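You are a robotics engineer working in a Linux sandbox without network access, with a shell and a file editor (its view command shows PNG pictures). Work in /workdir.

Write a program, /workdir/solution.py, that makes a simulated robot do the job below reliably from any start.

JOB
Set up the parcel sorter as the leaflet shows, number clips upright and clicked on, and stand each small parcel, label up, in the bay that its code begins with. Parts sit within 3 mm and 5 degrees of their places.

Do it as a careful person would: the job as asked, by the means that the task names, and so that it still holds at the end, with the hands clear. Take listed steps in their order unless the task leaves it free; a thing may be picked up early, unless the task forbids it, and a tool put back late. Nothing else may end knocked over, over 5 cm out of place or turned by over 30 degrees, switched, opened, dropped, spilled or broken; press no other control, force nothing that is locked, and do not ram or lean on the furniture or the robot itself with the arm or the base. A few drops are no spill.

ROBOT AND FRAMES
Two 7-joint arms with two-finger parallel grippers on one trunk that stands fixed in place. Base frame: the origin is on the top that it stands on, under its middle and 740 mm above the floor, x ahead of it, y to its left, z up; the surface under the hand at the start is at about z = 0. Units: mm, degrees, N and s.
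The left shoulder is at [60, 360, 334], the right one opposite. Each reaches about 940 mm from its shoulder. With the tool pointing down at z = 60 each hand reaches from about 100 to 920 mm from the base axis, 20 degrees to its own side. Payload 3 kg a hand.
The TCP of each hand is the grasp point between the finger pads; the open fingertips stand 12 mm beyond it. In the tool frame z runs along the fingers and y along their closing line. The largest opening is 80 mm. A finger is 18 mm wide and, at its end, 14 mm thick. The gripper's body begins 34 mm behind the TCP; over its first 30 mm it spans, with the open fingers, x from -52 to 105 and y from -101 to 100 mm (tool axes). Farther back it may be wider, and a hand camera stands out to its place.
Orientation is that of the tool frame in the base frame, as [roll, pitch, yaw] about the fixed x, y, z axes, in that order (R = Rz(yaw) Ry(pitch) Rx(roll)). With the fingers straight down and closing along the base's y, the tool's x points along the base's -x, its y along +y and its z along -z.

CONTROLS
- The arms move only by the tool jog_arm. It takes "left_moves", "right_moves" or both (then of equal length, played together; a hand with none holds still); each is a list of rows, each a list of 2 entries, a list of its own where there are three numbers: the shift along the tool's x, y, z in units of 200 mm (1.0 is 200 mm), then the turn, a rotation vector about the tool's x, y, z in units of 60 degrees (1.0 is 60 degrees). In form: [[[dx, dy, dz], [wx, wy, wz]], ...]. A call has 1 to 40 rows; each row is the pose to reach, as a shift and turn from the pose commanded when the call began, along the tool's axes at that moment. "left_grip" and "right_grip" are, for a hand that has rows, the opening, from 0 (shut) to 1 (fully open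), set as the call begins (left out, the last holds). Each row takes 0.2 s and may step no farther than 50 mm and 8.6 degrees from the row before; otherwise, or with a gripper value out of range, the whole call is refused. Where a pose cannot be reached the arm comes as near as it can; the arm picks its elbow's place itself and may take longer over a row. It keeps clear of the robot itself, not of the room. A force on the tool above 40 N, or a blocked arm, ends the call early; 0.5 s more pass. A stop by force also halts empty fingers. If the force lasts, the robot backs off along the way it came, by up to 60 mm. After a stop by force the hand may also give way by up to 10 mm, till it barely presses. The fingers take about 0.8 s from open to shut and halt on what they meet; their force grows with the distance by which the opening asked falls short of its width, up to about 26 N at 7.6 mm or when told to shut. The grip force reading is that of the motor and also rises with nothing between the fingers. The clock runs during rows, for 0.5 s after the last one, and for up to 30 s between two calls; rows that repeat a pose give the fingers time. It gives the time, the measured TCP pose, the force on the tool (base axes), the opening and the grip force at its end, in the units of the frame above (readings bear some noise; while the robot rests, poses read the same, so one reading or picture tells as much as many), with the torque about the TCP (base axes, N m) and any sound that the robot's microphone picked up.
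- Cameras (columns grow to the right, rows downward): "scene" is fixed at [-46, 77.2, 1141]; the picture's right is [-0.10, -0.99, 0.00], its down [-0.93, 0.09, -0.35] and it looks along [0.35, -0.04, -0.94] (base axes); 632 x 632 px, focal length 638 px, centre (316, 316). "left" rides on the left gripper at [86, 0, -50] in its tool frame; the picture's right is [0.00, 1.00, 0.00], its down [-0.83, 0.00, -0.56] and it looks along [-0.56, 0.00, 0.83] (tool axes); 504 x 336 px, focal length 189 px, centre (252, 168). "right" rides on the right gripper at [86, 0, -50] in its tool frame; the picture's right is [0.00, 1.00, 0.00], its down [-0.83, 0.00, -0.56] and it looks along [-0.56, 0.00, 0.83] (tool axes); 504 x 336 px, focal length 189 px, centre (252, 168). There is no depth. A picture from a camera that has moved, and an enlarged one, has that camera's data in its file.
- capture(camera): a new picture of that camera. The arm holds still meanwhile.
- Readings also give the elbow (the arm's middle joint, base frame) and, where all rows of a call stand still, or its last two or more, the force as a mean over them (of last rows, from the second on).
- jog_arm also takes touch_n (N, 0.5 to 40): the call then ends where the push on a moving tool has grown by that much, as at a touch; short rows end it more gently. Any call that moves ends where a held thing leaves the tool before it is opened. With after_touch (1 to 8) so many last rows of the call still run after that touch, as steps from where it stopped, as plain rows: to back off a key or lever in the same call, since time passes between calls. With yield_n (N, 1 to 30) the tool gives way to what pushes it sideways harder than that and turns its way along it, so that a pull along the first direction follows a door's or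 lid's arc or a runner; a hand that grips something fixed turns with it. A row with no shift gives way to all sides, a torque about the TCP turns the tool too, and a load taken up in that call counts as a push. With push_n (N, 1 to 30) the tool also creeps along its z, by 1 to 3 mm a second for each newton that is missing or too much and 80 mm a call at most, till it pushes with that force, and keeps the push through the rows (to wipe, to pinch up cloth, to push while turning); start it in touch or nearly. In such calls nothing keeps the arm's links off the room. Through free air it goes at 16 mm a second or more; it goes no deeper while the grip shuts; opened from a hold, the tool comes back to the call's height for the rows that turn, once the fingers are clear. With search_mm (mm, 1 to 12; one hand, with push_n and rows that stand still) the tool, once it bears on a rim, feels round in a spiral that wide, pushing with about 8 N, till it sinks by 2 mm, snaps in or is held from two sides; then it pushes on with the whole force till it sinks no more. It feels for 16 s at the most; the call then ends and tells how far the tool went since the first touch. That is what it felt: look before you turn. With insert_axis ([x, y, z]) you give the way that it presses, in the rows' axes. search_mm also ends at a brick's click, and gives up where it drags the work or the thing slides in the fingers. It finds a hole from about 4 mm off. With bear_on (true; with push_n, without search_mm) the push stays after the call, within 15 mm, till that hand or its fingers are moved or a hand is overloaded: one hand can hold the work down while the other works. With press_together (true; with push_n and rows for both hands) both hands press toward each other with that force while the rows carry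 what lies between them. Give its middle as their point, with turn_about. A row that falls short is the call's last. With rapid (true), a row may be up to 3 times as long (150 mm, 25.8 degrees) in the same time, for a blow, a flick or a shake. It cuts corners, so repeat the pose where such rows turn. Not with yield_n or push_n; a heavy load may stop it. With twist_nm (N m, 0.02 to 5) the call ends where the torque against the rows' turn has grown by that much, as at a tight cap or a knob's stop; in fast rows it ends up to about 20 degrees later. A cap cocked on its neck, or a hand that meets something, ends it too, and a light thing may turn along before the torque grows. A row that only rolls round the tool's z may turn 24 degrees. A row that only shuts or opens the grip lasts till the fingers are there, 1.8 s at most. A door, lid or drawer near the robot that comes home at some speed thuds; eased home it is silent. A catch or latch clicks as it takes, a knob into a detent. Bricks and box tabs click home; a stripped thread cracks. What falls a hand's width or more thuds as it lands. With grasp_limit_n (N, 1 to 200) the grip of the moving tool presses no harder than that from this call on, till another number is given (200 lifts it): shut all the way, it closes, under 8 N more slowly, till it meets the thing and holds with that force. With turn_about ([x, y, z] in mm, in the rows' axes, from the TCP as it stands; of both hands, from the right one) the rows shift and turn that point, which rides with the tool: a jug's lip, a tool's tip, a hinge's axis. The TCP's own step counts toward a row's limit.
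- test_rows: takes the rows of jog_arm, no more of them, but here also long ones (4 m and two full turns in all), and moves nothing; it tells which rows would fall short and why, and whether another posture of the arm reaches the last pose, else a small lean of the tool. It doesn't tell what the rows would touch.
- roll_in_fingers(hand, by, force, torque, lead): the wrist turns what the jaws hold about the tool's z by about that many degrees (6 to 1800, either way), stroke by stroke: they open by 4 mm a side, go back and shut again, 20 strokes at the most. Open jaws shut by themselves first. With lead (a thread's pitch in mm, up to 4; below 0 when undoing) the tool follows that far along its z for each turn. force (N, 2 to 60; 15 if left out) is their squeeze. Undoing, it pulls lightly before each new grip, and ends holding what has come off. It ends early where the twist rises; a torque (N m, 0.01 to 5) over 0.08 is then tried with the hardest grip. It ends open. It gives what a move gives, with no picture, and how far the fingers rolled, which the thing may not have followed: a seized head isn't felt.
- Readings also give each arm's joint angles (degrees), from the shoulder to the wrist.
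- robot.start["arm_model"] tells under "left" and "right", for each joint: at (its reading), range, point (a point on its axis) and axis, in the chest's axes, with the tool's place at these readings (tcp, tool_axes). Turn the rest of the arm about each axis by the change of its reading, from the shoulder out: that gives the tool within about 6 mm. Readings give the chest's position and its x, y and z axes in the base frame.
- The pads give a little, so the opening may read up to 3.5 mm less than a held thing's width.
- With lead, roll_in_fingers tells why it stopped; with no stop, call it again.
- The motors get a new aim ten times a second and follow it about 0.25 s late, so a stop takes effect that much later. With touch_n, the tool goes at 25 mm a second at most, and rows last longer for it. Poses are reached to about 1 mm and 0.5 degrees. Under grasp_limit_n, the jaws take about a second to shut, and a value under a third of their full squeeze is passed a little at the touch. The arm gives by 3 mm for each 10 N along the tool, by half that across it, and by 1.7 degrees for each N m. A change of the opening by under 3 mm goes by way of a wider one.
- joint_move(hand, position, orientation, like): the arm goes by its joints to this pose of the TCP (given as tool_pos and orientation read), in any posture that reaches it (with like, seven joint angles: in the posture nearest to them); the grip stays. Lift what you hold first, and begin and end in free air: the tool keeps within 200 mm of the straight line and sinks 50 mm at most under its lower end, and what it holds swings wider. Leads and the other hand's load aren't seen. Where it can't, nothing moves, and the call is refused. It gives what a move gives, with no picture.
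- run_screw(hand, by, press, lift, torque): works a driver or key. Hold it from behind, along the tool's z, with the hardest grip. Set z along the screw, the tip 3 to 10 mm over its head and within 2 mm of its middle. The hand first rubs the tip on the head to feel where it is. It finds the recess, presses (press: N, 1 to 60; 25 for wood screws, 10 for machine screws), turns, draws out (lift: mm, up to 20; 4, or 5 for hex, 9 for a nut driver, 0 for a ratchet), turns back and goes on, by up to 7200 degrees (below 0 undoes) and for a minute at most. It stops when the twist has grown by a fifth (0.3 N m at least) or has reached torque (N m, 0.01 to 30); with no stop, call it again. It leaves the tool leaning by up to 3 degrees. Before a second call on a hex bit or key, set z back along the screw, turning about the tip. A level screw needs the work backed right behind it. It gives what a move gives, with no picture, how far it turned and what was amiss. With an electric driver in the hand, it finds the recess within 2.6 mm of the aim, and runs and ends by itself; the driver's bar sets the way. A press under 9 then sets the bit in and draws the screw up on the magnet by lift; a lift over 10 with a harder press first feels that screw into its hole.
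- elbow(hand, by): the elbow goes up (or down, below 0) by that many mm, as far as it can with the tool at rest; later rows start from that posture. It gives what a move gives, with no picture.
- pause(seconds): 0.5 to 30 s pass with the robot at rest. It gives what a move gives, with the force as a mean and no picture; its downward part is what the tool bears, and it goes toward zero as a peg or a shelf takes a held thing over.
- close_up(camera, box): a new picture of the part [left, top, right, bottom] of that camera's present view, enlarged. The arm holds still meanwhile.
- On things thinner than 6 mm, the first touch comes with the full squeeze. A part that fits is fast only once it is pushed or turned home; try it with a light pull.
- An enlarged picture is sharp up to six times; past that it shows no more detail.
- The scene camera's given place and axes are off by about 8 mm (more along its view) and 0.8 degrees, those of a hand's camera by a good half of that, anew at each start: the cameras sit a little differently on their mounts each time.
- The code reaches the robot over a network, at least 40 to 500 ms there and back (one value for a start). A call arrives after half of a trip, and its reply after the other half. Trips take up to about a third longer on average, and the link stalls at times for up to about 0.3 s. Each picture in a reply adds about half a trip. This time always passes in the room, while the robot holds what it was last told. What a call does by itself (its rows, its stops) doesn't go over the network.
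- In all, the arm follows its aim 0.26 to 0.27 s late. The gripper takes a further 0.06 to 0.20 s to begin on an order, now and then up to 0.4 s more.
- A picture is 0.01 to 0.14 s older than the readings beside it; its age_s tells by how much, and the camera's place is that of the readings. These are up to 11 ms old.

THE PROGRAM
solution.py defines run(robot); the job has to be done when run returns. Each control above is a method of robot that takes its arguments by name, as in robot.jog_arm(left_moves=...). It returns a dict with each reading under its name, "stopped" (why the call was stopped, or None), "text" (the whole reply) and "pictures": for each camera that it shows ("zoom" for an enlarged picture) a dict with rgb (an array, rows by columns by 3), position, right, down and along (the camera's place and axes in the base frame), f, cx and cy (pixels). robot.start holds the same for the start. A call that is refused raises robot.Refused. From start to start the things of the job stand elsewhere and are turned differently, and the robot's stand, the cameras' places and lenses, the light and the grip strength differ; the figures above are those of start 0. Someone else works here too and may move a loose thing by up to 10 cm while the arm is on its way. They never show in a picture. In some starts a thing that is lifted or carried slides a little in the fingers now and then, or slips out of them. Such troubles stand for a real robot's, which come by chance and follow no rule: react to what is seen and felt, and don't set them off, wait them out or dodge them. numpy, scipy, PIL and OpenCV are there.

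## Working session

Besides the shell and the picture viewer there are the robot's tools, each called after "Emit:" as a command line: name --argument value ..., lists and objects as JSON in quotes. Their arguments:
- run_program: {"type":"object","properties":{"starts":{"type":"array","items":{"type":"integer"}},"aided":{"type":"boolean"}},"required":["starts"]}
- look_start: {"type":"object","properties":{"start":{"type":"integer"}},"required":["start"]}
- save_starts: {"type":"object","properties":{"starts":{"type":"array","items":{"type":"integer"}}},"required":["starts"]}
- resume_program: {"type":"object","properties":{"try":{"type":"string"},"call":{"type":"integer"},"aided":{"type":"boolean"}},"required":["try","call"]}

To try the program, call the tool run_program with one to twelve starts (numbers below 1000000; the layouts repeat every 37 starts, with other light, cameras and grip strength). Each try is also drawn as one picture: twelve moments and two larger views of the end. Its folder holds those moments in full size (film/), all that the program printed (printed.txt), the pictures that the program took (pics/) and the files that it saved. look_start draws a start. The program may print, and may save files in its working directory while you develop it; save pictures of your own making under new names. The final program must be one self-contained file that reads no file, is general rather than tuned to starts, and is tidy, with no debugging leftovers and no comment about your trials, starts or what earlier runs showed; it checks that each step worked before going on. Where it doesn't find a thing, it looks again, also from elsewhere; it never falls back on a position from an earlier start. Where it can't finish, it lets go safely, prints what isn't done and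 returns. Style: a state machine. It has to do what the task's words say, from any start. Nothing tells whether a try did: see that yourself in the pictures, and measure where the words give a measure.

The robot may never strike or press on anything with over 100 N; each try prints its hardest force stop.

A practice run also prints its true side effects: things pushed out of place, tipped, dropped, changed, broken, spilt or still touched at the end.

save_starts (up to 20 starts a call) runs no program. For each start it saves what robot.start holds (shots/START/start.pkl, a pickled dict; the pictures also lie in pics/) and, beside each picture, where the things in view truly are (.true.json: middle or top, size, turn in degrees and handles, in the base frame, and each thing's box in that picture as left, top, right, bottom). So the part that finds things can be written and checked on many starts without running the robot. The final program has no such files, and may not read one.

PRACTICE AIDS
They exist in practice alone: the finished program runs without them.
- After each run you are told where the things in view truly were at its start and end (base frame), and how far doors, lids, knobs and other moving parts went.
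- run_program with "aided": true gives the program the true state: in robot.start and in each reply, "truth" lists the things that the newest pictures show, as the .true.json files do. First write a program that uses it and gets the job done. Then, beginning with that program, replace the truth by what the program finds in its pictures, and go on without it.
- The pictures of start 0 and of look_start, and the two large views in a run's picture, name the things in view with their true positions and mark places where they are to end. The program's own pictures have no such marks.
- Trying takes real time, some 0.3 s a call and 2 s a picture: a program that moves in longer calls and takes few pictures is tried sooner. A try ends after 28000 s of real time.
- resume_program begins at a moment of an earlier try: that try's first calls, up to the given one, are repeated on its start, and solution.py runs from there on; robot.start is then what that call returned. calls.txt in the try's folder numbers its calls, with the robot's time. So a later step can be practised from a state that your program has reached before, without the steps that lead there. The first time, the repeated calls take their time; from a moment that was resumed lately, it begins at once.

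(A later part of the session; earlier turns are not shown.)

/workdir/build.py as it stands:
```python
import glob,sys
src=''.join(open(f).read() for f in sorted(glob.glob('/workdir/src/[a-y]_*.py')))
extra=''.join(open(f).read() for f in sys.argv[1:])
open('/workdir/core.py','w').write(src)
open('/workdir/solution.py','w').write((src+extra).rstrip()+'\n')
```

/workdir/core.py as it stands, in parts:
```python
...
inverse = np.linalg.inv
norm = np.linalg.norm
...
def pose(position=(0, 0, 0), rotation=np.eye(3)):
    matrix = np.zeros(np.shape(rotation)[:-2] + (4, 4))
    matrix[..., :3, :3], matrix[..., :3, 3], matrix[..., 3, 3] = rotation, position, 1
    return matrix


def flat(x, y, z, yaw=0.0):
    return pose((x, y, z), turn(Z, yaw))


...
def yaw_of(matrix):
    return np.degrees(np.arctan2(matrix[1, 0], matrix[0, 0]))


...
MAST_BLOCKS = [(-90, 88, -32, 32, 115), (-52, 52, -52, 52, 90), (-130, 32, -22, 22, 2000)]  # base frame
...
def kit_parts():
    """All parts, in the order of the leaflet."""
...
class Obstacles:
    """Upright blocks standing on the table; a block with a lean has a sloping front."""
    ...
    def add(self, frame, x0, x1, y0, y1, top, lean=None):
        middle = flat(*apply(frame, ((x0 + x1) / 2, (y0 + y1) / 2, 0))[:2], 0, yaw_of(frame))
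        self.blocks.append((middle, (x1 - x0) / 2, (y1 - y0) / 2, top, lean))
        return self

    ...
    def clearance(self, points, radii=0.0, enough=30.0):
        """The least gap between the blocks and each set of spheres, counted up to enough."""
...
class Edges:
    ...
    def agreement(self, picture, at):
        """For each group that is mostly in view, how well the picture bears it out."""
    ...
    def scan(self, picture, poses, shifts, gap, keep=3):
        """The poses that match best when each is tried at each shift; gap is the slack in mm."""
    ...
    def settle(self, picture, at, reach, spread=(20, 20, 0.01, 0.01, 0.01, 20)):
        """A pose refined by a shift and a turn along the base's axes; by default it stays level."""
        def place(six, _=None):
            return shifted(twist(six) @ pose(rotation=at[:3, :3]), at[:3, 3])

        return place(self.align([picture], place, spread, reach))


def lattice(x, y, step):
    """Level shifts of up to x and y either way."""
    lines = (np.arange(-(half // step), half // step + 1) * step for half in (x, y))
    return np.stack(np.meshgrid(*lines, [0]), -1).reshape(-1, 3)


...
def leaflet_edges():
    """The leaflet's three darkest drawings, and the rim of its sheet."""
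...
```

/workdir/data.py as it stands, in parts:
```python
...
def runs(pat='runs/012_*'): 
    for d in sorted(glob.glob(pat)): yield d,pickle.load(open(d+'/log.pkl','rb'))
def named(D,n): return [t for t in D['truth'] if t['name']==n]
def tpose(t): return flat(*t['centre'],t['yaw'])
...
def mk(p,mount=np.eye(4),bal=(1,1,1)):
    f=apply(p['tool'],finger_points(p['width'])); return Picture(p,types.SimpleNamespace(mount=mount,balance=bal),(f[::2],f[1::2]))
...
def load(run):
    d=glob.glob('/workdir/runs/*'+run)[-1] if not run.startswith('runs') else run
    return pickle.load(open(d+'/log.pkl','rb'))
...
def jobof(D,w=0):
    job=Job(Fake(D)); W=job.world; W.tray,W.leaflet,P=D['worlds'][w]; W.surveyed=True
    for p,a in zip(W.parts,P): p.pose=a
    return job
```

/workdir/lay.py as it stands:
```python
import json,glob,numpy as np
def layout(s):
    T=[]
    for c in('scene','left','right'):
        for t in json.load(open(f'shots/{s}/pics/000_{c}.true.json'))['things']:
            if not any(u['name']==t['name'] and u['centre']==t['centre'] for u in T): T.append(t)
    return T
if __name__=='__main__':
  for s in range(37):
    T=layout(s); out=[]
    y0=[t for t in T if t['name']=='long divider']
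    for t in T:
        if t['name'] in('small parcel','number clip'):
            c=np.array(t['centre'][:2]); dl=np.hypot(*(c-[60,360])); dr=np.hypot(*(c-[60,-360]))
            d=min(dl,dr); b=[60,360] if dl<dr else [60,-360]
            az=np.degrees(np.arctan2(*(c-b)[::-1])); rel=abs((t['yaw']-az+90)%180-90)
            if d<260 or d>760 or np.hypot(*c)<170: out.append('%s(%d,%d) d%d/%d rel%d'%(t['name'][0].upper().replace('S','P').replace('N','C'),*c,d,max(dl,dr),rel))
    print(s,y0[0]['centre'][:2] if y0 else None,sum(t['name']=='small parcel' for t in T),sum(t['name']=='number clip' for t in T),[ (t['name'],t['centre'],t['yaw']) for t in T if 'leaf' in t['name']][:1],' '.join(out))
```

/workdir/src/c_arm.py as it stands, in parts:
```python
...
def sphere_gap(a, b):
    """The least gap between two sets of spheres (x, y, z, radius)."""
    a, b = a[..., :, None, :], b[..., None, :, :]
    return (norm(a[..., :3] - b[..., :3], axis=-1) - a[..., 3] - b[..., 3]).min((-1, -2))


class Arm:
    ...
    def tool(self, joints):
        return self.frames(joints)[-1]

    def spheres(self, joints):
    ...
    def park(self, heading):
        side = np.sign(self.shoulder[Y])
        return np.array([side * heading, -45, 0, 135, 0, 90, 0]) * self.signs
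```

Emit:
run_program --starts '[125,126,127,128,129,130,131,132,133,134,135,136]' --aided true

```text
start 125: the program ran to its end; ended at 86 s after 50 calls; force stops 0; side effects: none; picture: runs/016_start125/film.png
truly, at the start (base frame, mm): short divider middle [296.0, 452.0, 22.0], turned 0.0 degrees; short divider middle [296.0, 414.0, 22.0], turned 0.0 degrees; short divider middle [296.0, 376.0, 22.0], turned 0.0 degrees; short divider middle [296.0, 338.0, 22.0], turned 0.0 degrees; long divider middle [466.0, 105.0, 22.0], turned -90.0 degrees; small parcel middle [210.0, -389.0, 31.0], turned -145.0 degrees; small parcel middle [507.0, -329.0, 36.0], turned -93.0 degrees; small parcel middle [143.0, 29.0, 28.0], turned 29.0 degrees; small parcel middle [510.0, -187.0, 34.0], turned 163.0 degrees; small parcel middle [365.0, -194.0, 29.0], turned 93.0 degrees; small parcel middle [97.0, -235.0, 38.0], turned 153.0 degrees; number clip middle [586.0, 423.0, 10.0], turned 82.0 degrees; number clip middle [520.0, 357.0, 10.0], turned -155.0 degrees; number clip middle [458.0, 491.0, 10.0], turned 148.0 degrees; number clip middle [414.0, 319.0, 10.0], turned 99.0 degrees; number clip middle [436.0, 546.0, 10.0], turned 48.0 degrees
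truly, at the end (base frame, mm): short divider middle [296.0, 452.0, 22.0], turned 0.0 degrees; short divider middle [296.0, 414.0, 22.0], turned 0.0 degrees; short divider middle [296.0, 376.0, 22.0], turned 0.0 degrees; short divider middle [296.0, 338.0, 22.0], turned 0.0 degrees; long divider middle [466.0, 105.0, 22.0], turned -90.0 degrees; small parcel middle [210.0, -389.0, 31.0], turned -145.0 degrees; small parcel middle [507.0, -329.0, 36.0], turned -93.0 degrees; small parcel middle [143.0, 29.0, 28.0], turned 29.0 degrees; small parcel middle [510.0, -187.0, 34.0], turned 163.0 degrees; small parcel middle [365.0, -194.0, 29.0], turned 93.0 degrees; small parcel middle [97.0, -235.0, 38.0], turned 153.0 degrees; number clip middle [586.0, 423.0, 10.0], turned 82.0 degrees; number clip middle [520.0, 357.0, 10.0], turned -155.0 degrees; number clip middle [76.0, 156.0, 10.0], turned -97.0 degrees; number clip middle [458.0, 491.0, 10.0], turned 148.0 degrees; number clip middle [414.0, 319.0, 10.0], turned 99.0 degrees
missing []
calls 50 pics 31 t 85.8

start 126: the program ran to its end; ended at 78 s after 45 calls; force stops 0; side effects: none; picture: runs/016_start126/film.png
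truly, at the start (base frame, mm): short divider middle [296.0, 302.0, 22.0], turned 0.0 degrees; short divider middle [296.0, 264.0, 22.0], turned 0.0 degrees; short divider middle [296.0, 226.0, 22.0], turned 0.0 degrees; short divider middle [296.0, 188.0, 22.0], turned 0.0 degrees; long divider middle [466.0, -45.0, 22.0], turned -90.0 degrees; small parcel middle [237.0, -497.0, 31.0], turned 78.0 degrees; small parcel middle [416.0, -412.0, 36.0], turned 3.0 degrees; small parcel middle [230.0, -303.0, 28.0], turned 62.0 degrees; small parcel middle [578.0, -264.0, 34.0], turned 45.0 degrees; small parcel middle [356.0, -298.0, 29.0], turned -74.0 degrees; small parcel middle [140.0, -155.0, 38.0], turned 50.0 degrees; number clip middle [404.0, 212.0, 10.0], turned 178.0 degrees; number clip middle [176.0, -17.0, 10.0], turned 114.0 degrees; number clip middle [416.0, 361.0, 10.0], turned 106.0 degrees; number clip middle [587.0, 323.0, 10.0], turned -56.0 degrees; number clip middle [496.0, 343.0, 10.0], turned 87.0 degrees
truly, at the end (base frame, mm): short divider middle [296.0, 302.0, 22.0], turned 0.0 degrees; short divider middle [296.0, 264.0, 22.0], turned 0.0 degrees; short divider middle [296.0, 226.0, 22.0], turned 0.0 degrees; short divider middle [296.0, 188.0, 22.0], turned 0.0 degrees; long divider middle [466.0, -45.0, 22.0], turned -90.0 degrees; small parcel middle [237.0, -497.0, 31.0], turned 78.0 degrees; small parcel middle [416.0, -412.0, 36.0], turned 3.0 degrees; small parcel middle [230.0, -303.0, 28.0], turned 62.0 degrees; small parcel middle [578.0, -264.0, 34.0], turned 45.0 degrees; small parcel middle [356.0, -298.0, 29.0], turned -74.0 degrees; small parcel middle [140.0, -155.0, 38.0], turned 50.0 degrees; number clip middle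 [404.0, 212.0, 10.0], turned 178.0 degrees; number clip middle [379.0, 149.0, 10.0], turned 171.0 degrees; number clip middle [176.0, -17.0, 10.0], turned 114.0 degrees; number clip middle [416.0, 361.0, 10.0], turned 106.0 degrees; number clip middle [587.0, 323.0, 10.0], turned -56.0 degrees
missing []
calls 45 pics 28 t 72.6

start 127: the program ran to its end; ended at 91 s after 45 calls; force stops 0; side effects: none; picture: runs/016_start127/film.png
truly, at the start (base frame, mm): short divider middle [296.0, 352.0, 22.0], turned 0.0 degrees; short divider middle [296.0, 314.0, 22.0], turned 0.0 degrees; short divider middle [296.0, 276.0, 22.0], turned 0.0 degrees; short divider middle [296.0, 238.0, 22.0], turned 0.0 degrees; long divider middle [466.0, 5.0, 22.0], turned -90.0 degrees; small parcel middle [423.0, -437.0, 31.0], turned -30.0 degrees; small parcel middle [540.0, -376.0, 36.0], turned -149.0 degrees; small parcel middle [137.0, -199.0, 28.0], turned 21.0 degrees; small parcel middle [465.0, -271.0, 34.0], turned 23.0 degrees; small parcel middle [359.0, -266.0, 29.0], turned -107.0 degrees; small parcel middle [216.0, -375.0, 38.0], turned 110.0 degrees; number clip middle [572.0, 411.0, 10.0], turned -174.0 degrees; number clip middle [440.0, 243.0, 10.0], turned 38.0 degrees; number clip middle [178.0, 10.0, 10.0], turned 134.0 degrees; number clip middle [587.0, 310.0, 10.0], turned 59.0 degrees; number clip middle [522.0, 364.0, 10.0], turned -155.0 degrees
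truly, at the end (base frame, mm): short divider middle [296.0, 352.0, 22.0], turned 0.0 degrees; short divider middle [296.0, 314.0, 22.0], turned 0.0 degrees; short divider middle [296.0, 276.0, 22.0], turned 0.0 degrees; short divider middle [296.0, 238.0, 22.0], turned 0.0 degrees; long divider middle [466.0, 5.0, 22.0], turned -90.0 degrees; small parcel middle [423.0, -437.0, 31.0], turned -30.0 degrees; small parcel middle [540.0, -376.0, 36.0], turned -149.0 degrees; small parcel middle [137.0, -199.0, 28.0], turned 21.0 degrees; small parcel middle [465.0, -271.0, 34.0], turned 23.0 degrees; small parcel middle [359.0, -266.0, 29.0], turned -107.0 degrees; small parcel middle [216.0, -375.0, 38.0], turned 110.0 degrees; number clip middle [440.0, 243.0, 10.0], turned 38.0 degrees; number clip middle [178.0, 10.0, 10.0], turned 134.0 degrees; number clip middle [587.0, 310.0, 10.0], turned 59.0 degrees; number clip middle [522.0, 364.0, 10.0], turned -155.0 degrees; number clip middle [420.0, 118.0, 10.0], turned 126.0 degrees
missing []
calls 45 pics 29 t 82.2

start 128: the program ran to its end; ended at 84 s after 47 calls; force stops 0; side effects: none; picture: runs/016_start128/film.png
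truly, at the start (base frame, mm): short divider middle [296.0, 502.0, 22.0], turned 0.0 degrees; short divider middle [296.0, 464.0, 22.0], turned 0.0 degrees; short divider middle [296.0, 426.0, 22.0], turned 0.0 degrees; short divider middle [296.0, 388.0, 22.0], turned 0.0 degrees; long divider middle [466.0, 155.0, 22.0], turned -90.0 degrees; small parcel middle [318.0, -245.0, 31.0], turned -156.0 degrees; small parcel middle [185.0, -77.0, 36.0], turned -122.0 degrees; small parcel middle [110.0, 133.0, 28.0], turned -69.0 degrees; small parcel middle [471.0, -118.0, 34.0], turned 56.0 degrees; small parcel middle [204.0, -269.0, 29.0], turned -167.0 degrees; small parcel middle [94.0, -159.0, 38.0], turned -94.0 degrees; number clip middle [452.0, 556.0, 10.0], turned 64.0 degrees; number clip middle [505.0, 554.0, 10.0], turned -22.0 degrees; number clip middle [445.0, 361.0, 10.0], turned -15.0 degrees; number clip middle [413.0, 244.0, 10.0], turned 138.0 degrees; number clip middle [182.0, 265.0, 10.0], turned 74.0 degrees
truly, at the end (base frame, mm): short divider middle [296.0, 502.0, 22.0], turned 0.0 degrees; short divider middle [296.0, 464.0, 22.0], turned 0.0 degrees; short divider middle [296.0, 426.0, 22.0], turned 0.0 degrees; short divider middle [296.0, 388.0, 22.0], turned 0.0 degrees; long divider middle [466.0, 155.0, 22.0], turned -90.0 degrees; small parcel middle [318.0, -245.0, 31.0], turned -156.0 degrees; small parcel middle [185.0, -77.0, 36.0], turned -122.0 degrees; small parcel middle [110.0, 133.0, 28.0], turned -69.0 degrees; small parcel middle [471.0, -118.0, 34.0], turned 56.0 degrees; small parcel middle [204.0, -269.0, 29.0], turned -167.0 degrees; small parcel middle [94.0, -159.0, 38.0], turned -94.0 degrees; number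 clip middle [452.0, 556.0, 10.0], turned 64.0 degrees; number clip middle [505.0, 554.0, 10.0], turned -22.0 degrees; number clip middle [445.0, 361.0, 10.0], turned -15.0 degrees; number clip middle [413.0, 244.0, 10.0], turned 138.0 degrees; number clip middle [182.0, 265.0, 10.0], turned 74.0 degrees
missing []
calls 47 pics 30 t 78.1

start 129: the program ran to its end; ended at 90 s after 52 calls; force stops 0; side effects: none; picture: runs/016_start129/film.png
truly, at the start (base frame, mm): short divider middle [296.0, 102.0, 22.0], turned 0.0 degrees; short divider middle [296.0, 64.0, 22.0], turned 0.0 degrees; short divider middle [296.0, 26.0, 22.0], turned 0.0 degrees; short divider middle [296.0, -12.0, 22.0], turned 0.0 degrees; long divider middle [466.0, -245.0, 22.0], turned -90.0 degrees; small parcel middle [426.0, -753.0, 31.0], turned 88.0 degrees; small parcel middle [566.0, -643.0, 36.0], turned 16.0 degrees; small parcel middle [521.0, -537.0, 28.0], turned 169.0 degrees; small parcel middle [196.0, -471.0, 34.0], turned -34.0 degrees; small parcel middle [404.0, -529.0, 29.0], turned 157.0 degrees; small parcel middle [208.0, -598.0, 38.0], turned -102.0 degrees; number clip middle [77.0, 62.0, 10.0], turned -175.0 degrees; number clip middle [445.0, 115.0, 10.0], turned 141.0 degrees; number clip middle [453.0, 182.0, 10.0], turned -69.0 degrees; number clip middle [428.0, -157.0, 10.0], turned 174.0 degrees; number clip middle [430.0, -196.0, 10.0], turned 28.0 degrees
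truly, at the end (base frame, mm): short divider middle [296.0, 102.0, 22.0], turned 0.0 degrees; short divider middle [296.0, 64.0, 22.0], turned 0.0 degrees; short divider middle [296.0, 26.0, 22.0], turned 0.0 degrees; short divider middle [296.0, -12.0, 22.0], turned 0.0 degrees; long divider middle [466.0, -245.0, 22.0], turned -90.0 degrees; small parcel middle [426.0, -753.0, 31.0], turned 88.0 degrees; small parcel middle [566.0, -643.0, 36.0], turned 16.0 degrees; small parcel middle [521.0, -537.0, 28.0], turned 169.0 degrees; small parcel middle [196.0, -471.0, 34.0], turned -34.0 degrees; small parcel middle [404.0, -529.0, 29.0], turned 157.0 degrees; small parcel middle [208.0, -598.0, 38.0], turned -102.0 degrees; number clip middle [77.0, 62.0, 10.0], turned -175.0 degrees; number clip middle [445.0, 115.0, 10.0], turned 141.0 degrees; number clip middle [453.0, 182.0, 10.0], turned -69.0 degrees; number clip middle [428.0, -157.0, 10.0], turned 174.0 degrees; number clip middle [430.0, -196.0, 10.0], turned 28.0 degrees
missing []
calls 52 pics 31 t 82.0

start 130: the program ran to its end; ended at 78 s after 46 calls; force stops 0; side effects: none; picture: runs/016_start130/film.png
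truly, at the start (base frame, mm): short divider middle [296.0, 402.0, 22.0], turned 0.0 degrees; short divider middle [296.0, 364.0, 22.0], turned 0.0 degrees; short divider middle [296.0, 326.0, 22.0], turned 0.0 degrees; short divider middle [296.0, 288.0, 22.0], turned 0.0 degrees; long divider middle [466.0, 55.0, 22.0], turned -90.0 degrees; small parcel middle [368.0, -307.0, 31.0], turned 170.0 degrees; small parcel middle [520.0, -395.0, 36.0], turned 17.0 degrees; small parcel middle [107.0, -155.0, 28.0], turned 175.0 degrees; small parcel middle [385.0, -206.0, 34.0], turned -178.0 degrees; small parcel middle [526.0, -257.0, 29.0], turned 79.0 degrees; number clip middle [123.0, 97.0, 10.0], turned -45.0 degrees; number clip middle [430.0, 324.0, 10.0], turned -85.0 degrees; number clip middle [424.0, -29.0, 10.0], turned 84.0 degrees; number clip middle [462.0, 265.0, 10.0], turned -126.0 degrees; number clip middle [488.0, 333.0, 10.0], turned -40.0 degrees; number clip middle [506.0, 409.0, 10.0], turned 44.0 degrees
truly, at the end (base frame, mm): short divider middle [296.0, 402.0, 22.0], turned 0.0 degrees; short divider middle [296.0, 364.0, 22.0], turned 0.0 degrees; short divider middle [296.0, 326.0, 22.0], turned 0.0 degrees; short divider middle [296.0, 288.0, 22.0], turned 0.0 degrees; long divider middle [466.0, 55.0, 22.0], turned -90.0 degrees; small parcel middle [368.0, -307.0, 31.0], turned 170.0 degrees; small parcel middle [520.0, -395.0, 36.0], turned 17.0 degrees; small parcel middle [107.0, -155.0, 28.0], turned 175.0 degrees; small parcel middle [385.0, -206.0, 34.0], turned -178.0 degrees; small parcel middle [526.0, -257.0, 29.0], turned 79.0 degrees; small parcel middle [190.0, -278.0, 38.0], turned 168.0 degrees; number clip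 middle [123.0, 97.0, 10.0], turned -45.0 degrees; number clip middle [430.0, 324.0, 10.0], turned -85.0 degrees; number clip middle [424.0, -29.0, 10.0], turned 84.0 degrees; number clip middle [462.0, 265.0, 10.0], turned -126.0 degrees; number clip middle [488.0, 333.0, 10.0], turned -40.0 degrees
missing []
calls 46 pics 30 t 72.9

start 131: the program ran to its end; ended at 103 s after 60 calls; force stops 0; side effects: none; picture: runs/016_start131/film.png
truly, at the start (base frame, mm): short divider middle [296.0, 102.0, 22.0], turned 0.0 degrees; short divider middle [296.0, 64.0, 22.0], turned 0.0 degrees; short divider middle [296.0, 26.0, 22.0], turned 0.0 degrees; short divider middle [296.0, -12.0, 22.0], turned 0.0 degrees; long divider middle [466.0, -245.0, 22.0], turned -90.0 degrees; small parcel middle [378.0, -682.0, 31.0], turned -105.0 degrees; small parcel middle [530.0, -687.0, 36.0], turned -132.0 degrees; small parcel middle [189.0, -499.0, 28.0], turned -88.0 degrees; small parcel middle [528.0, -529.0, 34.0], turned -137.0 degrees; small parcel middle [340.0, -505.0, 29.0], turned -50.0 degrees; number clip middle [405.0, 3.0, 10.0], turned 174.0 degrees; number clip middle [438.0, 106.0, 10.0], turned -44.0 degrees; number clip middle [571.0, 145.0, 10.0], turned -158.0 degrees; number clip middle [445.0, -38.0, 10.0], turned 173.0 degrees; number clip middle [418.0, -189.0, 10.0], turned -1.0 degrees; number clip middle [496.0, -239.0, 10.0], turned -74.0 degrees
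truly, at the end (base frame, mm): short divider middle [296.0, 102.0, 22.0], turned 0.0 degrees; short divider middle [296.0, 64.0, 22.0], turned 0.0 degrees; short divider middle [296.0, 26.0, 22.0], turned 0.0 degrees; short divider middle [296.0, -12.0, 22.0], turned 0.0 degrees; long divider middle [466.0, -245.0, 22.0], turned -90.0 degrees; small parcel middle [378.0, -682.0, 31.0], turned -105.0 degrees; small parcel middle [530.0, -687.0, 36.0], turned -132.0 degrees; small parcel middle [189.0, -499.0, 28.0], turned -88.0 degrees; small parcel middle [528.0, -529.0, 34.0], turned -137.0 degrees; small parcel middle [340.0, -505.0, 29.0], turned -50.0 degrees; small parcel middle [189.0, -686.0, 38.0], turned 51.0 degrees; number clip middle [405.0, 3.0, 10.0], turned 174.0 degrees; number clip middle [438.0, 106.0, 10.0], turned -44.0 degrees; number clip middle [571.0, 145.0, 10.0], turned -158.0 degrees; number clip middle [445.0, -38.0, 10.0], turned 173.0 degrees; number clip middle [418.0, -189.0, 10.0], turned -1.0 degrees
missing []
calls 60 pics 32 t 101.7

start 132: the program ran to its end; ended at 104 s after 63 calls; force stops 0; side effects: none; picture: runs/016_start132/film.png
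truly, at the start (base frame, mm): short divider middle [296.0, -98.0, 22.0], turned 0.0 degrees; short divider middle [296.0, -136.0, 22.0], turned 0.0 degrees; short divider middle [296.0, -174.0, 22.0], turned 0.0 degrees; short divider middle [296.0, -212.0, 22.0], turned 0.0 degrees; long divider middle [466.0, -445.0, 22.0], turned -90.0 degrees; small parcel middle [348.0, -865.0, 31.0], turned -44.0 degrees; small parcel middle [558.0, -818.0, 36.0], turned -9.0 degrees; small parcel middle [254.0, -694.0, 28.0], turned -8.0 degrees; small parcel middle [528.0, -691.0, 34.0], turned -171.0 degrees; small parcel middle [60.0, -619.0, 29.0], turned 166.0 degrees; small parcel middle [186.0, -965.0, 38.0], turned -21.0 degrees; number clip middle [431.0, -239.0, 10.0], turned 125.0 degrees; number clip middle [440.0, -83.0, 10.0], turned 74.0 degrees; number clip middle [435.0, -184.0, 10.0], turned -117.0 degrees; number clip middle [509.0, -206.0, 10.0], turned 76.0 degrees; number clip middle [429.0, -347.0, 10.0], turned -66.0 degrees
truly, at the end (base frame, mm): short divider middle [296.0, -98.0, 22.0], turned 0.0 degrees; short divider middle [296.0, -136.0, 22.0], turned 0.0 degrees; short divider middle [296.0, -174.0, 22.0], turned 0.0 degrees; short divider middle [296.0, -212.0, 22.0], turned 0.0 degrees; long divider middle [466.0, -445.0, 22.0], turned -90.0 degrees; small parcel middle [348.0, -865.0, 31.0], turned -44.0 degrees; small parcel middle [558.0, -818.0, 36.0], turned -9.0 degrees; small parcel middle [254.0, -694.0, 28.0], turned -8.0 degrees; small parcel middle [528.0, -691.0, 34.0], turned -171.0 degrees; small parcel middle [60.0, -619.0, 29.0], turned 166.0 degrees; small parcel middle [186.0, -965.0, 38.0], turned -21.0 degrees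; number clip middle [431.0, -239.0, 10.0], turned 125.0 degrees; number clip middle [440.0, -83.0, 10.0], turned 74.0 degrees; number clip middle [435.0, -184.0, 10.0], turned -117.0 degrees; number clip middle [178.0, -184.0, 10.0], turned 117.0 degrees; number clip middle [509.0, -206.0, 10.0], turned 76.0 degrees
missing []
calls 63 pics 32 t 102.8

start 133: the program ran to its end; ended at 105 s after 58 calls; force stops 0; side effects: none; picture: runs/016_start133/film.png
truly, at the start (base frame, mm): short divider middle [246.0, 152.0, 22.0], turned 0.0 degrees; short divider middle [246.0, 114.0, 22.0], turned 0.0 degrees; short divider middle [246.0, 76.0, 22.0], turned 0.0 degrees; short divider middle [246.0, 38.0, 22.0], turned 0.0 degrees; long divider middle [416.0, -195.0, 22.0], turned -90.0 degrees; small parcel middle [315.0, -697.0, 31.0], turned -136.0 degrees; small parcel middle [518.0, -610.0, 36.0], turned 57.0 degrees; small parcel middle [272.0, -581.0, 28.0], turned -99.0 degrees; small parcel middle [169.0, -485.0, 34.0], turned -59.0 degrees; small parcel middle [523.0, -492.0, 29.0], turned -18.0 degrees; small parcel middle [33.0, -548.0, 38.0], turned 103.0 degrees; number clip middle [456.0, -91.0, 10.0], turned -121.0 degrees; number clip middle [376.0, 87.0, 10.0], turned 148.0 degrees; number clip middle [365.0, -267.0, 10.0], turned -31.0 degrees; number clip middle [372.0, -20.0, 10.0], turned -49.0 degrees; number clip middle [576.0, 52.0, 10.0], turned -152.0 degrees
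truly, at the end (base frame, mm): short divider middle [246.0, 152.0, 22.0], turned 0.0 degrees; short divider middle [246.0, 114.0, 22.0], turned 0.0 degrees; short divider middle [246.0, 76.0, 22.0], turned 0.0 degrees; short divider middle [246.0, 38.0, 22.0], turned 0.0 degrees; long divider middle [416.0, -195.0, 22.0], turned -90.0 degrees; small parcel middle [315.0, -697.0, 31.0], turned -136.0 degrees; small parcel middle [518.0, -610.0, 36.0], turned 57.0 degrees; small parcel middle [272.0, -581.0, 28.0], turned -99.0 degrees; small parcel middle [169.0, -485.0, 34.0], turned -59.0 degrees; small parcel middle [523.0, -492.0, 29.0], turned -18.0 degrees; small parcel middle [33.0, -548.0, 38.0], turned 103.0 degrees; number clip middle [456.0, -91.0, 10.0], turned -121.0 degrees; number clip middle [376.0, 87.0, 10.0], turned 148.0 degrees; number clip middle [365.0, -267.0, 10.0], turned -31.0 degrees; number clip middle [372.0, -20.0, 10.0], turned -49.0 degrees; number clip middle [576.0, 52.0, 10.0], turned -152.0 degrees
missing []
calls 58 pics 34 t 103.2

start 134: the program ran to its end; ended at 101 s after 46 calls; force stops 0; side effects: none; picture: runs/016_start134/film.png
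truly, at the start (base frame, mm): short divider middle [296.0, 402.0, 22.0], turned 0.0 degrees; short divider middle [296.0, 364.0, 22.0], turned 0.0 degrees; short divider middle [296.0, 326.0, 22.0], turned 0.0 degrees; short divider middle [296.0, 288.0, 22.0], turned 0.0 degrees; long divider middle [466.0, 55.0, 22.0], turned -90.0 degrees; small parcel middle [384.0, -248.0, 31.0], turned 81.0 degrees; small parcel middle [525.0, -385.0, 36.0], turned -4.0 degrees; small parcel middle [147.0, -20.0, 28.0], turned 164.0 degrees; small parcel middle [521.0, -243.0, 34.0], turned 112.0 degrees; small parcel middle [222.0, -157.0, 29.0], turned 145.0 degrees; small parcel middle [196.0, -290.0, 38.0], turned -68.0 degrees; number clip middle [403.0, 367.0, 10.0], turned -84.0 degrees; number clip middle [464.0, 367.0, 10.0], turned 84.0 degrees; number clip middle [457.0, 295.0, 10.0], turned -130.0 degrees; number clip middle [434.0, 453.0, 10.0], turned 143.0 degrees; number clip middle [498.0, 433.0, 10.0], turned -56.0 degrees
truly, at the end (base frame, mm): short divider middle [296.0, 402.0, 22.0], turned 0.0 degrees; short divider middle [296.0, 364.0, 22.0], turned 0.0 degrees; short divider middle [296.0, 326.0, 22.0], turned 0.0 degrees; short divider middle [296.0, 288.0, 22.0], turned 0.0 degrees; long divider middle [466.0, 55.0, 22.0], turned -90.0 degrees; small parcel middle [384.0, -248.0, 31.0], turned 81.0 degrees; small parcel middle [525.0, -385.0, 36.0], turned -4.0 degrees; small parcel middle [147.0, -20.0, 28.0], turned 164.0 degrees; small parcel middle [521.0, -243.0, 34.0], turned 112.0 degrees; small parcel middle [222.0, -157.0, 29.0], turned 145.0 degrees; small parcel middle [196.0, -290.0, 38.0], turned -68.0 degrees; number clip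 middle [403.0, 367.0, 10.0], turned -84.0 degrees; number clip middle [464.0, 367.0, 10.0], turned 84.0 degrees; number clip middle [457.0, 295.0, 10.0], turned -130.0 degrees; number clip middle [434.0, 453.0, 10.0], turned 143.0 degrees; number clip middle [498.0, 433.0, 10.0], turned -56.0 degrees
missing []
calls 46 pics 29 t 93.2

start 135: the program ran to its end; ended at 78 s after 50 calls; force stops 0; side effects: none; picture: runs/016_start135/film.png
truly, at the start (base frame, mm): short divider middle [296.0, 302.0, 22.0], turned 0.0 degrees; short divider middle [296.0, 264.0, 22.0], turned 0.0 degrees; short divider middle [296.0, 226.0, 22.0], turned 0.0 degrees; short divider middle [296.0, 188.0, 22.0], turned 0.0 degrees; long divider middle [466.0, -45.0, 22.0], turned -90.0 degrees; small parcel middle [447.0, -295.0, 31.0], turned -2.0 degrees; small parcel middle [309.0, -586.0, 36.0], turned 172.0 degrees; small parcel middle [213.0, -289.0, 28.0], turned 92.0 degrees; small parcel middle [543.0, -449.0, 34.0], turned -35.0 degrees; small parcel middle [93.0, -196.0, 29.0], turned -41.0 degrees; small parcel middle [226.0, -449.0, 38.0], turned 103.0 degrees; number clip middle [436.0, 116.0, 10.0], turned -103.0 degrees; number clip middle [460.0, 171.0, 10.0], turned -56.0 degrees; number clip middle [605.0, 250.0, 10.0], turned -120.0 degrees; number clip middle [410.0, 175.0, 10.0], turned -149.0 degrees; number clip middle [423.0, 306.0, 10.0], turned -153.0 degrees
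truly, at the end (base frame, mm): short divider middle [296.0, 302.0, 22.0], turned 0.0 degrees; short divider middle [296.0, 264.0, 22.0], turned 0.0 degrees; short divider middle [296.0, 226.0, 22.0], turned 0.0 degrees; short divider middle [296.0, 188.0, 22.0], turned 0.0 degrees; long divider middle [466.0, -45.0, 22.0], turned -90.0 degrees; small parcel middle [447.0, -295.0, 31.0], turned -2.0 degrees; small parcel middle [309.0, -586.0, 36.0], turned 172.0 degrees; small parcel middle [213.0, -289.0, 28.0], turned 92.0 degrees; small parcel middle [543.0, -449.0, 34.0], turned -35.0 degrees; small parcel middle [93.0, -196.0, 29.0], turned -41.0 degrees; small parcel middle [226.0, -449.0, 38.0], turned 103.0 degrees; number clip middle [436.0, 116.0, 10.0], turned -103.0 degrees; number clip middle [460.0, 171.0, 10.0], turned -56.0 degrees; number clip middle [605.0, 250.0, 10.0], turned -120.0 degrees; number clip middle [410.0, 175.0, 10.0], turned -149.0 degrees; number clip middle [423.0, 306.0, 10.0], turned -153.0 degrees
missing []
calls 50 pics 32 t 77.1

start 136: the program ran to its end; ended at 103 s after 65 calls; force stops 0; side effects: none; picture: runs/016_start136/film.png
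truly, at the start (base frame, mm): short divider middle [296.0, 2.0, 22.0], turned 0.0 degrees; short divider middle [296.0, -36.0, 22.0], turned 0.0 degrees; short divider middle [296.0, -74.0, 22.0], turned 0.0 degrees; short divider middle [296.0, -112.0, 22.0], turned 0.0 degrees; long divider middle [466.0, -345.0, 22.0], turned -90.0 degrees; small parcel middle [265.0, -688.0, 31.0], turned 95.0 degrees; small parcel middle [72.0, -736.0, 36.0], turned -57.0 degrees; small parcel middle [109.0, -538.0, 28.0], turned -77.0 degrees; small parcel middle [582.0, -580.0, 34.0], turned -63.0 degrees; small parcel middle [367.0, -607.0, 29.0], turned 66.0 degrees; small parcel middle [422.0, -754.0, 38.0], turned 58.0 degrees; number clip middle [162.0, -183.0, 10.0], turned -166.0 degrees; number clip middle [486.0, 16.0, 10.0], turned -170.0 degrees; number clip middle [417.0, -254.0, 10.0], turned -79.0 degrees; number clip middle [431.0, -352.0, 10.0], turned 84.0 degrees; number clip middle [411.0, -109.0, 10.0], turned 10.0 degrees
truly, at the end (base frame, mm): short divider middle [296.0, 2.0, 22.0], turned 0.0 degrees; short divider middle [296.0, -36.0, 22.0], turned 0.0 degrees; short divider middle [296.0, -74.0, 22.0], turned 0.0 degrees; short divider middle [296.0, -112.0, 22.0], turned 0.0 degrees; long divider middle [466.0, -345.0, 22.0], turned -90.0 degrees; small parcel middle [265.0, -688.0, 31.0], turned 95.0 degrees; small parcel middle [72.0, -736.0, 36.0], turned -57.0 degrees; small parcel middle [109.0, -538.0, 28.0], turned -77.0 degrees; small parcel middle [582.0, -580.0, 34.0], turned -63.0 degrees; small parcel middle [367.0, -607.0, 29.0], turned 66.0 degrees; small parcel middle [422.0, -754.0, 38.0], turned 58.0 degrees; number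 clip middle [162.0, -183.0, 10.0], turned -166.0 degrees; number clip middle [486.0, 16.0, 10.0], turned -170.0 degrees; number clip middle [417.0, -254.0, 10.0], turned -79.0 degrees; number clip middle [431.0, -352.0, 10.0], turned 84.0 degrees; number clip middle [411.0, -109.0, 10.0], turned 10.0 degrees
missing []
calls 65 pics 29 t 98.7
```

```bash
cd /workdir && cat > t.py <<'E'
from data import *
from lay import layout
out={}
for d in sorted(glob.glob('runs/016_*'))+['runs/013_start123','runs/013_start124']:
    D=load(d); tray,leaf,P=D['worlds'][0]; k=int(d.split('start')[1])%37
    T={tuple(t['centre']):t for p in D['pics'][:40] for t in p['truth'] or []}
    e=[min((p[:3,3]-c for c in T),key=norm) for p in P]
    L=layout(k); y0=[t for t in L if t['name']=='long divider'][0]['centre']
    print(k,'tray',tray[:2,3]-(y0[0]-155.15,y0[1]+.22),round(yaw_of(tray),2),'leaf',(inverse(tray)@leaf)[:2,3].round(),round(yaw_of(leaf)),'maxerr',np.abs(e).max(0).round(1),'ref',open(d+'/trace.txt').read().count('REFUSED'))
    if d.startswith('runs/013'): leaf=flat(514.3,69,0,-4.1) if k==12 else flat(517.3,-104.5,0,.7)
    out[k]=(tray,leaf,P)
# layouts 0..11 from the first survey set
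M=pickle.load(open('mounts.pkl','rb')); E=leaflet_edges()
for k,(d,D) in enumerate(runs()):
    q=[p for p in D['log'] if p['tag']=='zone'][1]; p=mk(q,M[d][q['hand']],M[d][q['hand']+'b']); tray=D['tray']
    leaf=max((E.settle(p,at,6) for at in E.scan(p,[tray@flat(215,0,0,y) for y in range(-14,15,2)],lattice(50,110,4),3.5)),key=lambda a:sum(E.agreement(p,a).values()))
    parts=kit_parts(); P=[tray@x.stored for x in parts[:5]]
    C=named(D,'number clip'); order=[tuple(t['centre']) for t in layout(k) if t['name']=='number clip']
    C.sort(key=lambda t:order.index(tuple(t['centre'])) if tuple(t['centre']) in order else 9)
    P+=[tpose(t) for t in C]+[tpose([t for t in named(D,'small parcel') if abs(t['centre'][2]-x.size[2]/2)<.8][0]) for x in parts[11:]]
    assert len(P)==17,(k,len(P)); out[k]=(tray,leaf,P)
pickle.dump(out,open('layouts.pkl','wb')); print(sorted(out))
E
python build.py && python t.py; grep -h REFUSED runs/016*/trace.txt | cut -c1-250 | head
```

```text
14 tray [-0.32 -0.08] -0.05 leaf [203. -16.] 3 maxerr [21.9 54.8  0.5] ref 0
15 tray [-0.15 -0.16] -0.0 leaf [191.  77.] 0 maxerr [80.2 18.3  0.5] ref 0
16 tray [0.23 0.1 ] -0.03 leaf [187.  39.] 2 maxerr [ 45.3 114.6  12. ] ref 0
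17 tray [-0.07 -0.12] 0.04 leaf [226.  -0.] 0 maxerr [58.1 51.6  0.5] ref 0
18 tray [ 0.2  -0.18] -0.0 leaf [229.   6.] -1 maxerr [1.5 2.4 0.5] ref 1
19 tray [0.07 0.  ] -0.02 leaf [200.   3.] 1 maxerr [1.9 3.  0.5] ref 0
20 tray [ 0.08 -0.17] -0.06 leaf [233.  38.] -1 maxerr [1.1 2.1 0.5] ref 1
21 tray [-0.06 -0.03] -0.04 leaf [231.  29.] 1 maxerr [1.1 0.9 0.5] ref 3
22 tray [0.41 0.19] 0.01 leaf [225.   1.] 0 maxerr [0.8 2.6 0.5] ref 1
23 tray [-0.22  0.09] 0.0 leaf [228.  -3.] 1 maxerr [73.4  3.2  0.5] ref 0
24 tray [-0.06 -0.01] 0.02 leaf [224.  -0.] 0 maxerr [52.  55.6  0.5] ref 0
25 tray [0.39 0.26] -0.02 leaf [230.  89.] -1 maxerr [ 1.7 51.7  0.5] ref 2
12 tray [ 0.37 -0.69] 0.04 leaf [214. -34.] -5 maxerr [55.7 46.7  0.5] ref 7
13 tray [ 0.33 -0.43] -0.37 leaf [206.  42.] 1 maxerr [3.7 5.1 0.5] ref 4
  #25 joint_move REFUSED it found no way there; nothing moved [ 70.1  51.1  -3.1  65.7   6.9  62.9 -85. ] [array([ 65.8,  48.5,   3.7,  63.9,   1.1,  67.2, -82.2])]
  #21 joint_move REFUSED it found no way there; nothing moved [ 70.   51.   -3.   65.8   6.8  62.9 -85. ] [array([ 46.9,  20.7,   7.2, 116.1,  17.2,  57.4,  42.7])]
  #25 joint_move REFUSED it found no way there; nothing moved [-15. -45.   0. 135.   0.  90.   0.] [array([-60.3, -45. ,   0.1, 135. ,   0.2,  90. ,  -0.2])]
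  #31 joint_move REFUSED it found no way there; nothing moved [  53.    51.6   23.8   76.4  -16.7   35.8 -193. ] [array([  51.2,   46.5,   32.8,   60.4,  -19.4,   58.2, -191.8])]
  #35 joint_move REFUSED it found no way there; nothing moved [  52.    42.5   32.4   54.6  -16.8   67.1 -193. ] [array([  39.9,   59.1,   44.1,   74.7,  -42. ,   41.5, -181.1])]
  #24 joint_move REFUSED it found no way there; nothing moved [-60. -45.   0. 135.   0.  90.   0.] [array([-14.6, -44.9,  -0.2, 135. ,  -0.2,  90. ,   0.2])]
  #25 joint_move REFUSED it found no way there; nothing moved [-60. -45.   0. 135.   0.  90.   0.] [array([-14.6, -44.9,  -0.3, 135. ,  -0.2,  90.1,   0.1])]
  #30 joint_move REFUSED it found no way there; nothing moved [ 66.7  38.5   2.7  88.7  -0.4  49.4 -21. ] [array([  55.1,   57.3,   24.8,   66.5,  -18.8,   39.9, -192.2])]Traceback (most recent call last):
  File "/workdir/t.py", line 21, in <module>
    assert len(P)==17,(k,len(P)); out[k]=(tray,leaf,P)
           ^^^^^^^^^^
AssertionError: (0, 16)
```

```bash
cd /workdir && sed -i 's/^    assert len(P)==17.*/    if len(P)<17: P.insert(5+len(C),None)\n    out[k]=(tray,leaf,P)/; s/^    print(k,.tray.*/    pass/' t.py && sed -i 's/^pickle.dump(out/for k in range(26,37):\n    L=layout(k); y0=[t for t in L if t["name"]=="long divider"][0]["centre"]; tray=flat(y0[0]-155.15,y0[1],0); parts=kit_parts()\n    C=[tpose(t) for t in L if t["name"]=="number clip"]; Q=[[tpose(t) for t in L if t["name"]=="small parcel" and abs(t["centre"][2]-x.size[2]\/2)<.8] for x in parts[11:]]\n    out[k]=(tray,tray@flat(228,0,0),[tray@x.stored for x in parts[:5]]+C+[None]*(6-len(C))+[q[0] if q else None for q in Q])\npickle.dump(out/' t.py && sed -i 's/P+=\[tpose(t) for t in C\]+\[tpose(\[t for t in named(D,.small parcel.) if abs(t\[.centre.\]\[2\]-x.size\[2\]\/2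)<.8\]\[0\]) for x in parts\[11:\]\]/P+=[tpose(t) for t in C]+[None]*(6-len(C))+[([tpose(t) for t in named(D,"small parcel") if abs(t["centre"][2]-x.size[2]\/2)<.8]+[None])[0] for x in parts[11:]]/' t.py && python t.py; python -c "
import pickle;L=pickle.load(open('layouts.pkl','rb'));print({k:[i for i,p in enumerate(v[2]) if p is None] for k,v in sorted(L.items()) if any(p is None for p in v[2])})"; sed -n 18,36p runs/016_start132/trace.txt | cut -c1-150; sed -n 22,30p runs/016_start133/trace.txt | cut -c1-150
```

```text
[0, 1, 2, 3, 4, 5, 6, 7, 8, 9, 10, 11, 12, 13, 14, 15, 16, 17, 18, 19, 20, 21, 22, 23, 24, 25, 26, 27, 28, 29, 30, 31, 32, 33, 34, 35, 36]
{0: [10], 1: [10], 2: [10], 3: [10], 4: [10], 5: [10], 6: [10], 7: [10], 8: [10], 9: [10], 10: [10], 11: [10], 26: [15], 27: [10], 28: [10], 29: [10], 30: [10], 31: [10], 32: [10], 33: [10], 34: [10], 35: [10], 36: [10]}
  #17 t38 joint l [226.4 -54.2 398.2] w 79.9 F [ 0.5 -0.4 -0.3]   
  #18 t40 joint l [ 344.5 -329.4  163.3] w 79.9 F [ 0.3  0.  -0.4]   
  #19 pic6 capture
  #20 pic7 close_up
  #21 t47 joint l [ 358.1 -314.6  161.4] w 79.9 F [0.9 1.1 0.4]   
  #22 pic8 close_up
  #23 t54 joint l [ 318.1 -418.4  340.9] w 79.9 F [ 0.  -0.3 -0.2]   
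  #24 pic9 close_up
  #25 joint_move REFUSED it found no way there; nothing moved [-15. -45.   0. 135.   0.  90.   0.] [array([-60.3, -45. ,   0.1, 135. ,   0.2,  90. ,  
  #26 t55 jog_a r [ 263.  -590.7  490.3] w 80.0 F [-0.1 -0.2 -0.7]   
  #27 t57 jog_a r [ 303.3 -545.7  490.2] w 80.0 F [ 0.1 -0.1  0.3]   
  #28 t58 jog_a r [ 334.7 -496.1  490.8] w 80.0 F [0.5 0.2 0.4]   
  #29 t59 jog_a r [ 349.6 -455.   492. ] w 80.0 F [ 0.   0.1 -0.1]   
  #30 t62 joint r [   6.3 -662.1  491.2] w 80.0 F [-0.7 -0.1  1.1]   
  #31 joint_move REFUSED it found no way there; nothing moved [  53.    51.6   23.8   76.4  -16.7   35.8 -193. ] [array([  51.2,   46.5,   32.8,   60.
  #32 t64 jog_a l [ 319.4 -419.9  250.3] w 79.9 F [-0.1 -0.1  0.8]   
  #33 t66 jog_a l [ 319.5 -402.7  162.9] w 79.9 F [ 0.1 -0.1  0.4]   
  #34 pic10 close_up
calibrate -> None cpu0.4
  #21 t52 joint r [ 356.7 -439.2  490.9] w 80.0 F [-0.4  0.  -0.1]   
  #22 t56 joint l [ 288.3 -312.7  163.4] w 80.1 F [0.  0.  0.4]   
  #23 pic9 close_up
  #24 joint_move REFUSED it found no way there; nothing moved [-60. -45.   0. 135.   0.  90.   0.] [array([-14.6, -44.9,  -0.2, 135. ,  -0.2,  90. ,  
  #25 t58 jog_a r [ 335.  -495.6  490.8] w 80.0 F [ 0.5 -0.3  0.5]   
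  #26 t60 jog_a r [ 304.  -546.9  490.2] w 80.0 F [-0.3 -0.4  0.4]   
  #27 t61 jog_a r [ 260.  -591.4  490. ] w 80.0 F [ 0.   0.7 -0.8]   
  #28 t63 jog_a r [ 214.4 -626.9  490.5] w 80.0 F [-0.7 -0.6 -0.9]   
  #29 t66 joint l [ 262.6 -286.9  160.4] w 80.1 F [-0.3  0.   0. ]   
```

```bash
cd /workdir && cat > t.py <<'E'
from data import *
import re
D=load('016_start132'); job=jobof(D); H={h.name[0]:h for h in job.hands}; mast=Obstacles()
for b in MAST_BLOCKS: mast.add(pose(),*b)
def rep(h,q,oq):
    a=H[h].arm; o=H['l' if h=='r' else 'r'].arm; S=a.spheres(np.array(q,float)); So=o.spheres(np.array(oq,float))
    d=norm(S[:,None,:3]-So[None,:,:3],axis=-1)-S[:,None,3]-So[None,:,3]; i=np.unravel_index(d.argmin(),d.shape)
    m=[mast.clearance(S[k:k+1,:3],S[k:k+1,3],200) for k in range(6,32)]
    print(h,q,'self %.0f other %.0f'%(sphere_gap(S[a.TRUNK],S[a.DISTAL]),d.min()),tuple(map(int,i)),'mast %.0f'%min(m),np.argmin(m)+6)
P=lambda h,k:H[h].arm.park(k)
rep('r',[70,51,-3,65.8,6.8,62.9,-85],P('l',60)); rep('r',[70,51,-3,65.8,6.8,62.9,-85],P('l',15));rep('r',[70,51,-3,65.8,6.8,62.9,-85],P('l',100))
for k in(15,60,100):
  rep('l',[53,51.6,23.8,76.4,-16.7,35.8,-193],P('r',k))
for k in(15,60,100):rep('l',[51.2,46.5,32.8,60.4,-19.4,58.2,-191.8],P('r',k))
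print(H['l'].arm.signs,H['r'].arm.signs,P('l',60),P('r',60),H['l'].arm.tool(np.array([53,51.6,23.8,76.4,-16.7,35.8,-193]))[:3,3],H['r'].arm.tool(np.array([70,51,-3,65.8,6.8,62.9,-85]))[:3,3])
E
python t.py; grep -B3 -A3 REFUSED runs/016_start129/trace.txt | cut -c1-120
```

```text
r [70, 51, -3, 65.8, 6.8, 62.9, -85] self 420 other 13 (18, 6) mast 25 12
r [70, 51, -3, 65.8, 6.8, 62.9, -85] self 420 other 41 (20, 30) mast 25 12
r [70, 51, -3, 65.8, 6.8, 62.9, -85] self 420 other 23 (18, 6) mast 25 12
l [53, 51.6, 23.8, 76.4, -16.7, 35.8, -193] self 412 other 64 (17, 8) mast 72 11
l [53, 51.6, 23.8, 76.4, -16.7, 35.8, -193] self 412 other 32 (17, 8) mast 72 11
l [53, 51.6, 23.8, 76.4, -16.7, 35.8, -193] self 412 other 54 (23, 8) mast 72 11
l [51.2, 46.5, 32.8, 60.4, -19.4, 58.2, -191.8] self 422 other -18 (20, 27) mast 60 11
l [51.2, 46.5, 32.8, 60.4, -19.4, 58.2, -191.8] self 422 other 66 (27, 8) mast 60 11
l [51.2, 46.5, 32.8, 60.4, -19.4, 58.2, -191.8] self 422 other 28 (15, 12) mast 60 11
[-1.  1. -1.  1. -1.  1. -1.] [1. 1. 1. 1. 1. 1. 1.] [-60. -45.  -0. 135.  -0.  90.  -0.] [-60. -45.   0. 135.   0.  90.   0.] [ 317.58 -403.16  161.17] [336.57 355.58 163.58]
  #22 t48 joint r [ 213.9 -625.7  491.4] w 79.9 F [ 0.1 -0.1 -0.2]   
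  #23 t49 joint l [ 267.9 -111.7  207.1] w 80.0 F [-0.5  0.6 -0.7]   
  #24 t52 joint l [ 335.8 -355.9  205.9] w 80.0 F [ 0.   0.5 -0.3]   
  #25 joint_move REFUSED it found no way there; nothing moved [ 70.1  51.1  -3.1  65.7   6.9  62.9 -85. ] [array([ 65.8,
  #26 t54 jog_a l [ 336.9 -356.3  163.7] w 80.0 F [-0.2 -0.2  0.6]   
  #27 pic9 close_up
  #28 t58 joint l [ 310.3 -329.5  160.9] w 80.0 F [0.7 0.3 0. ]   
```

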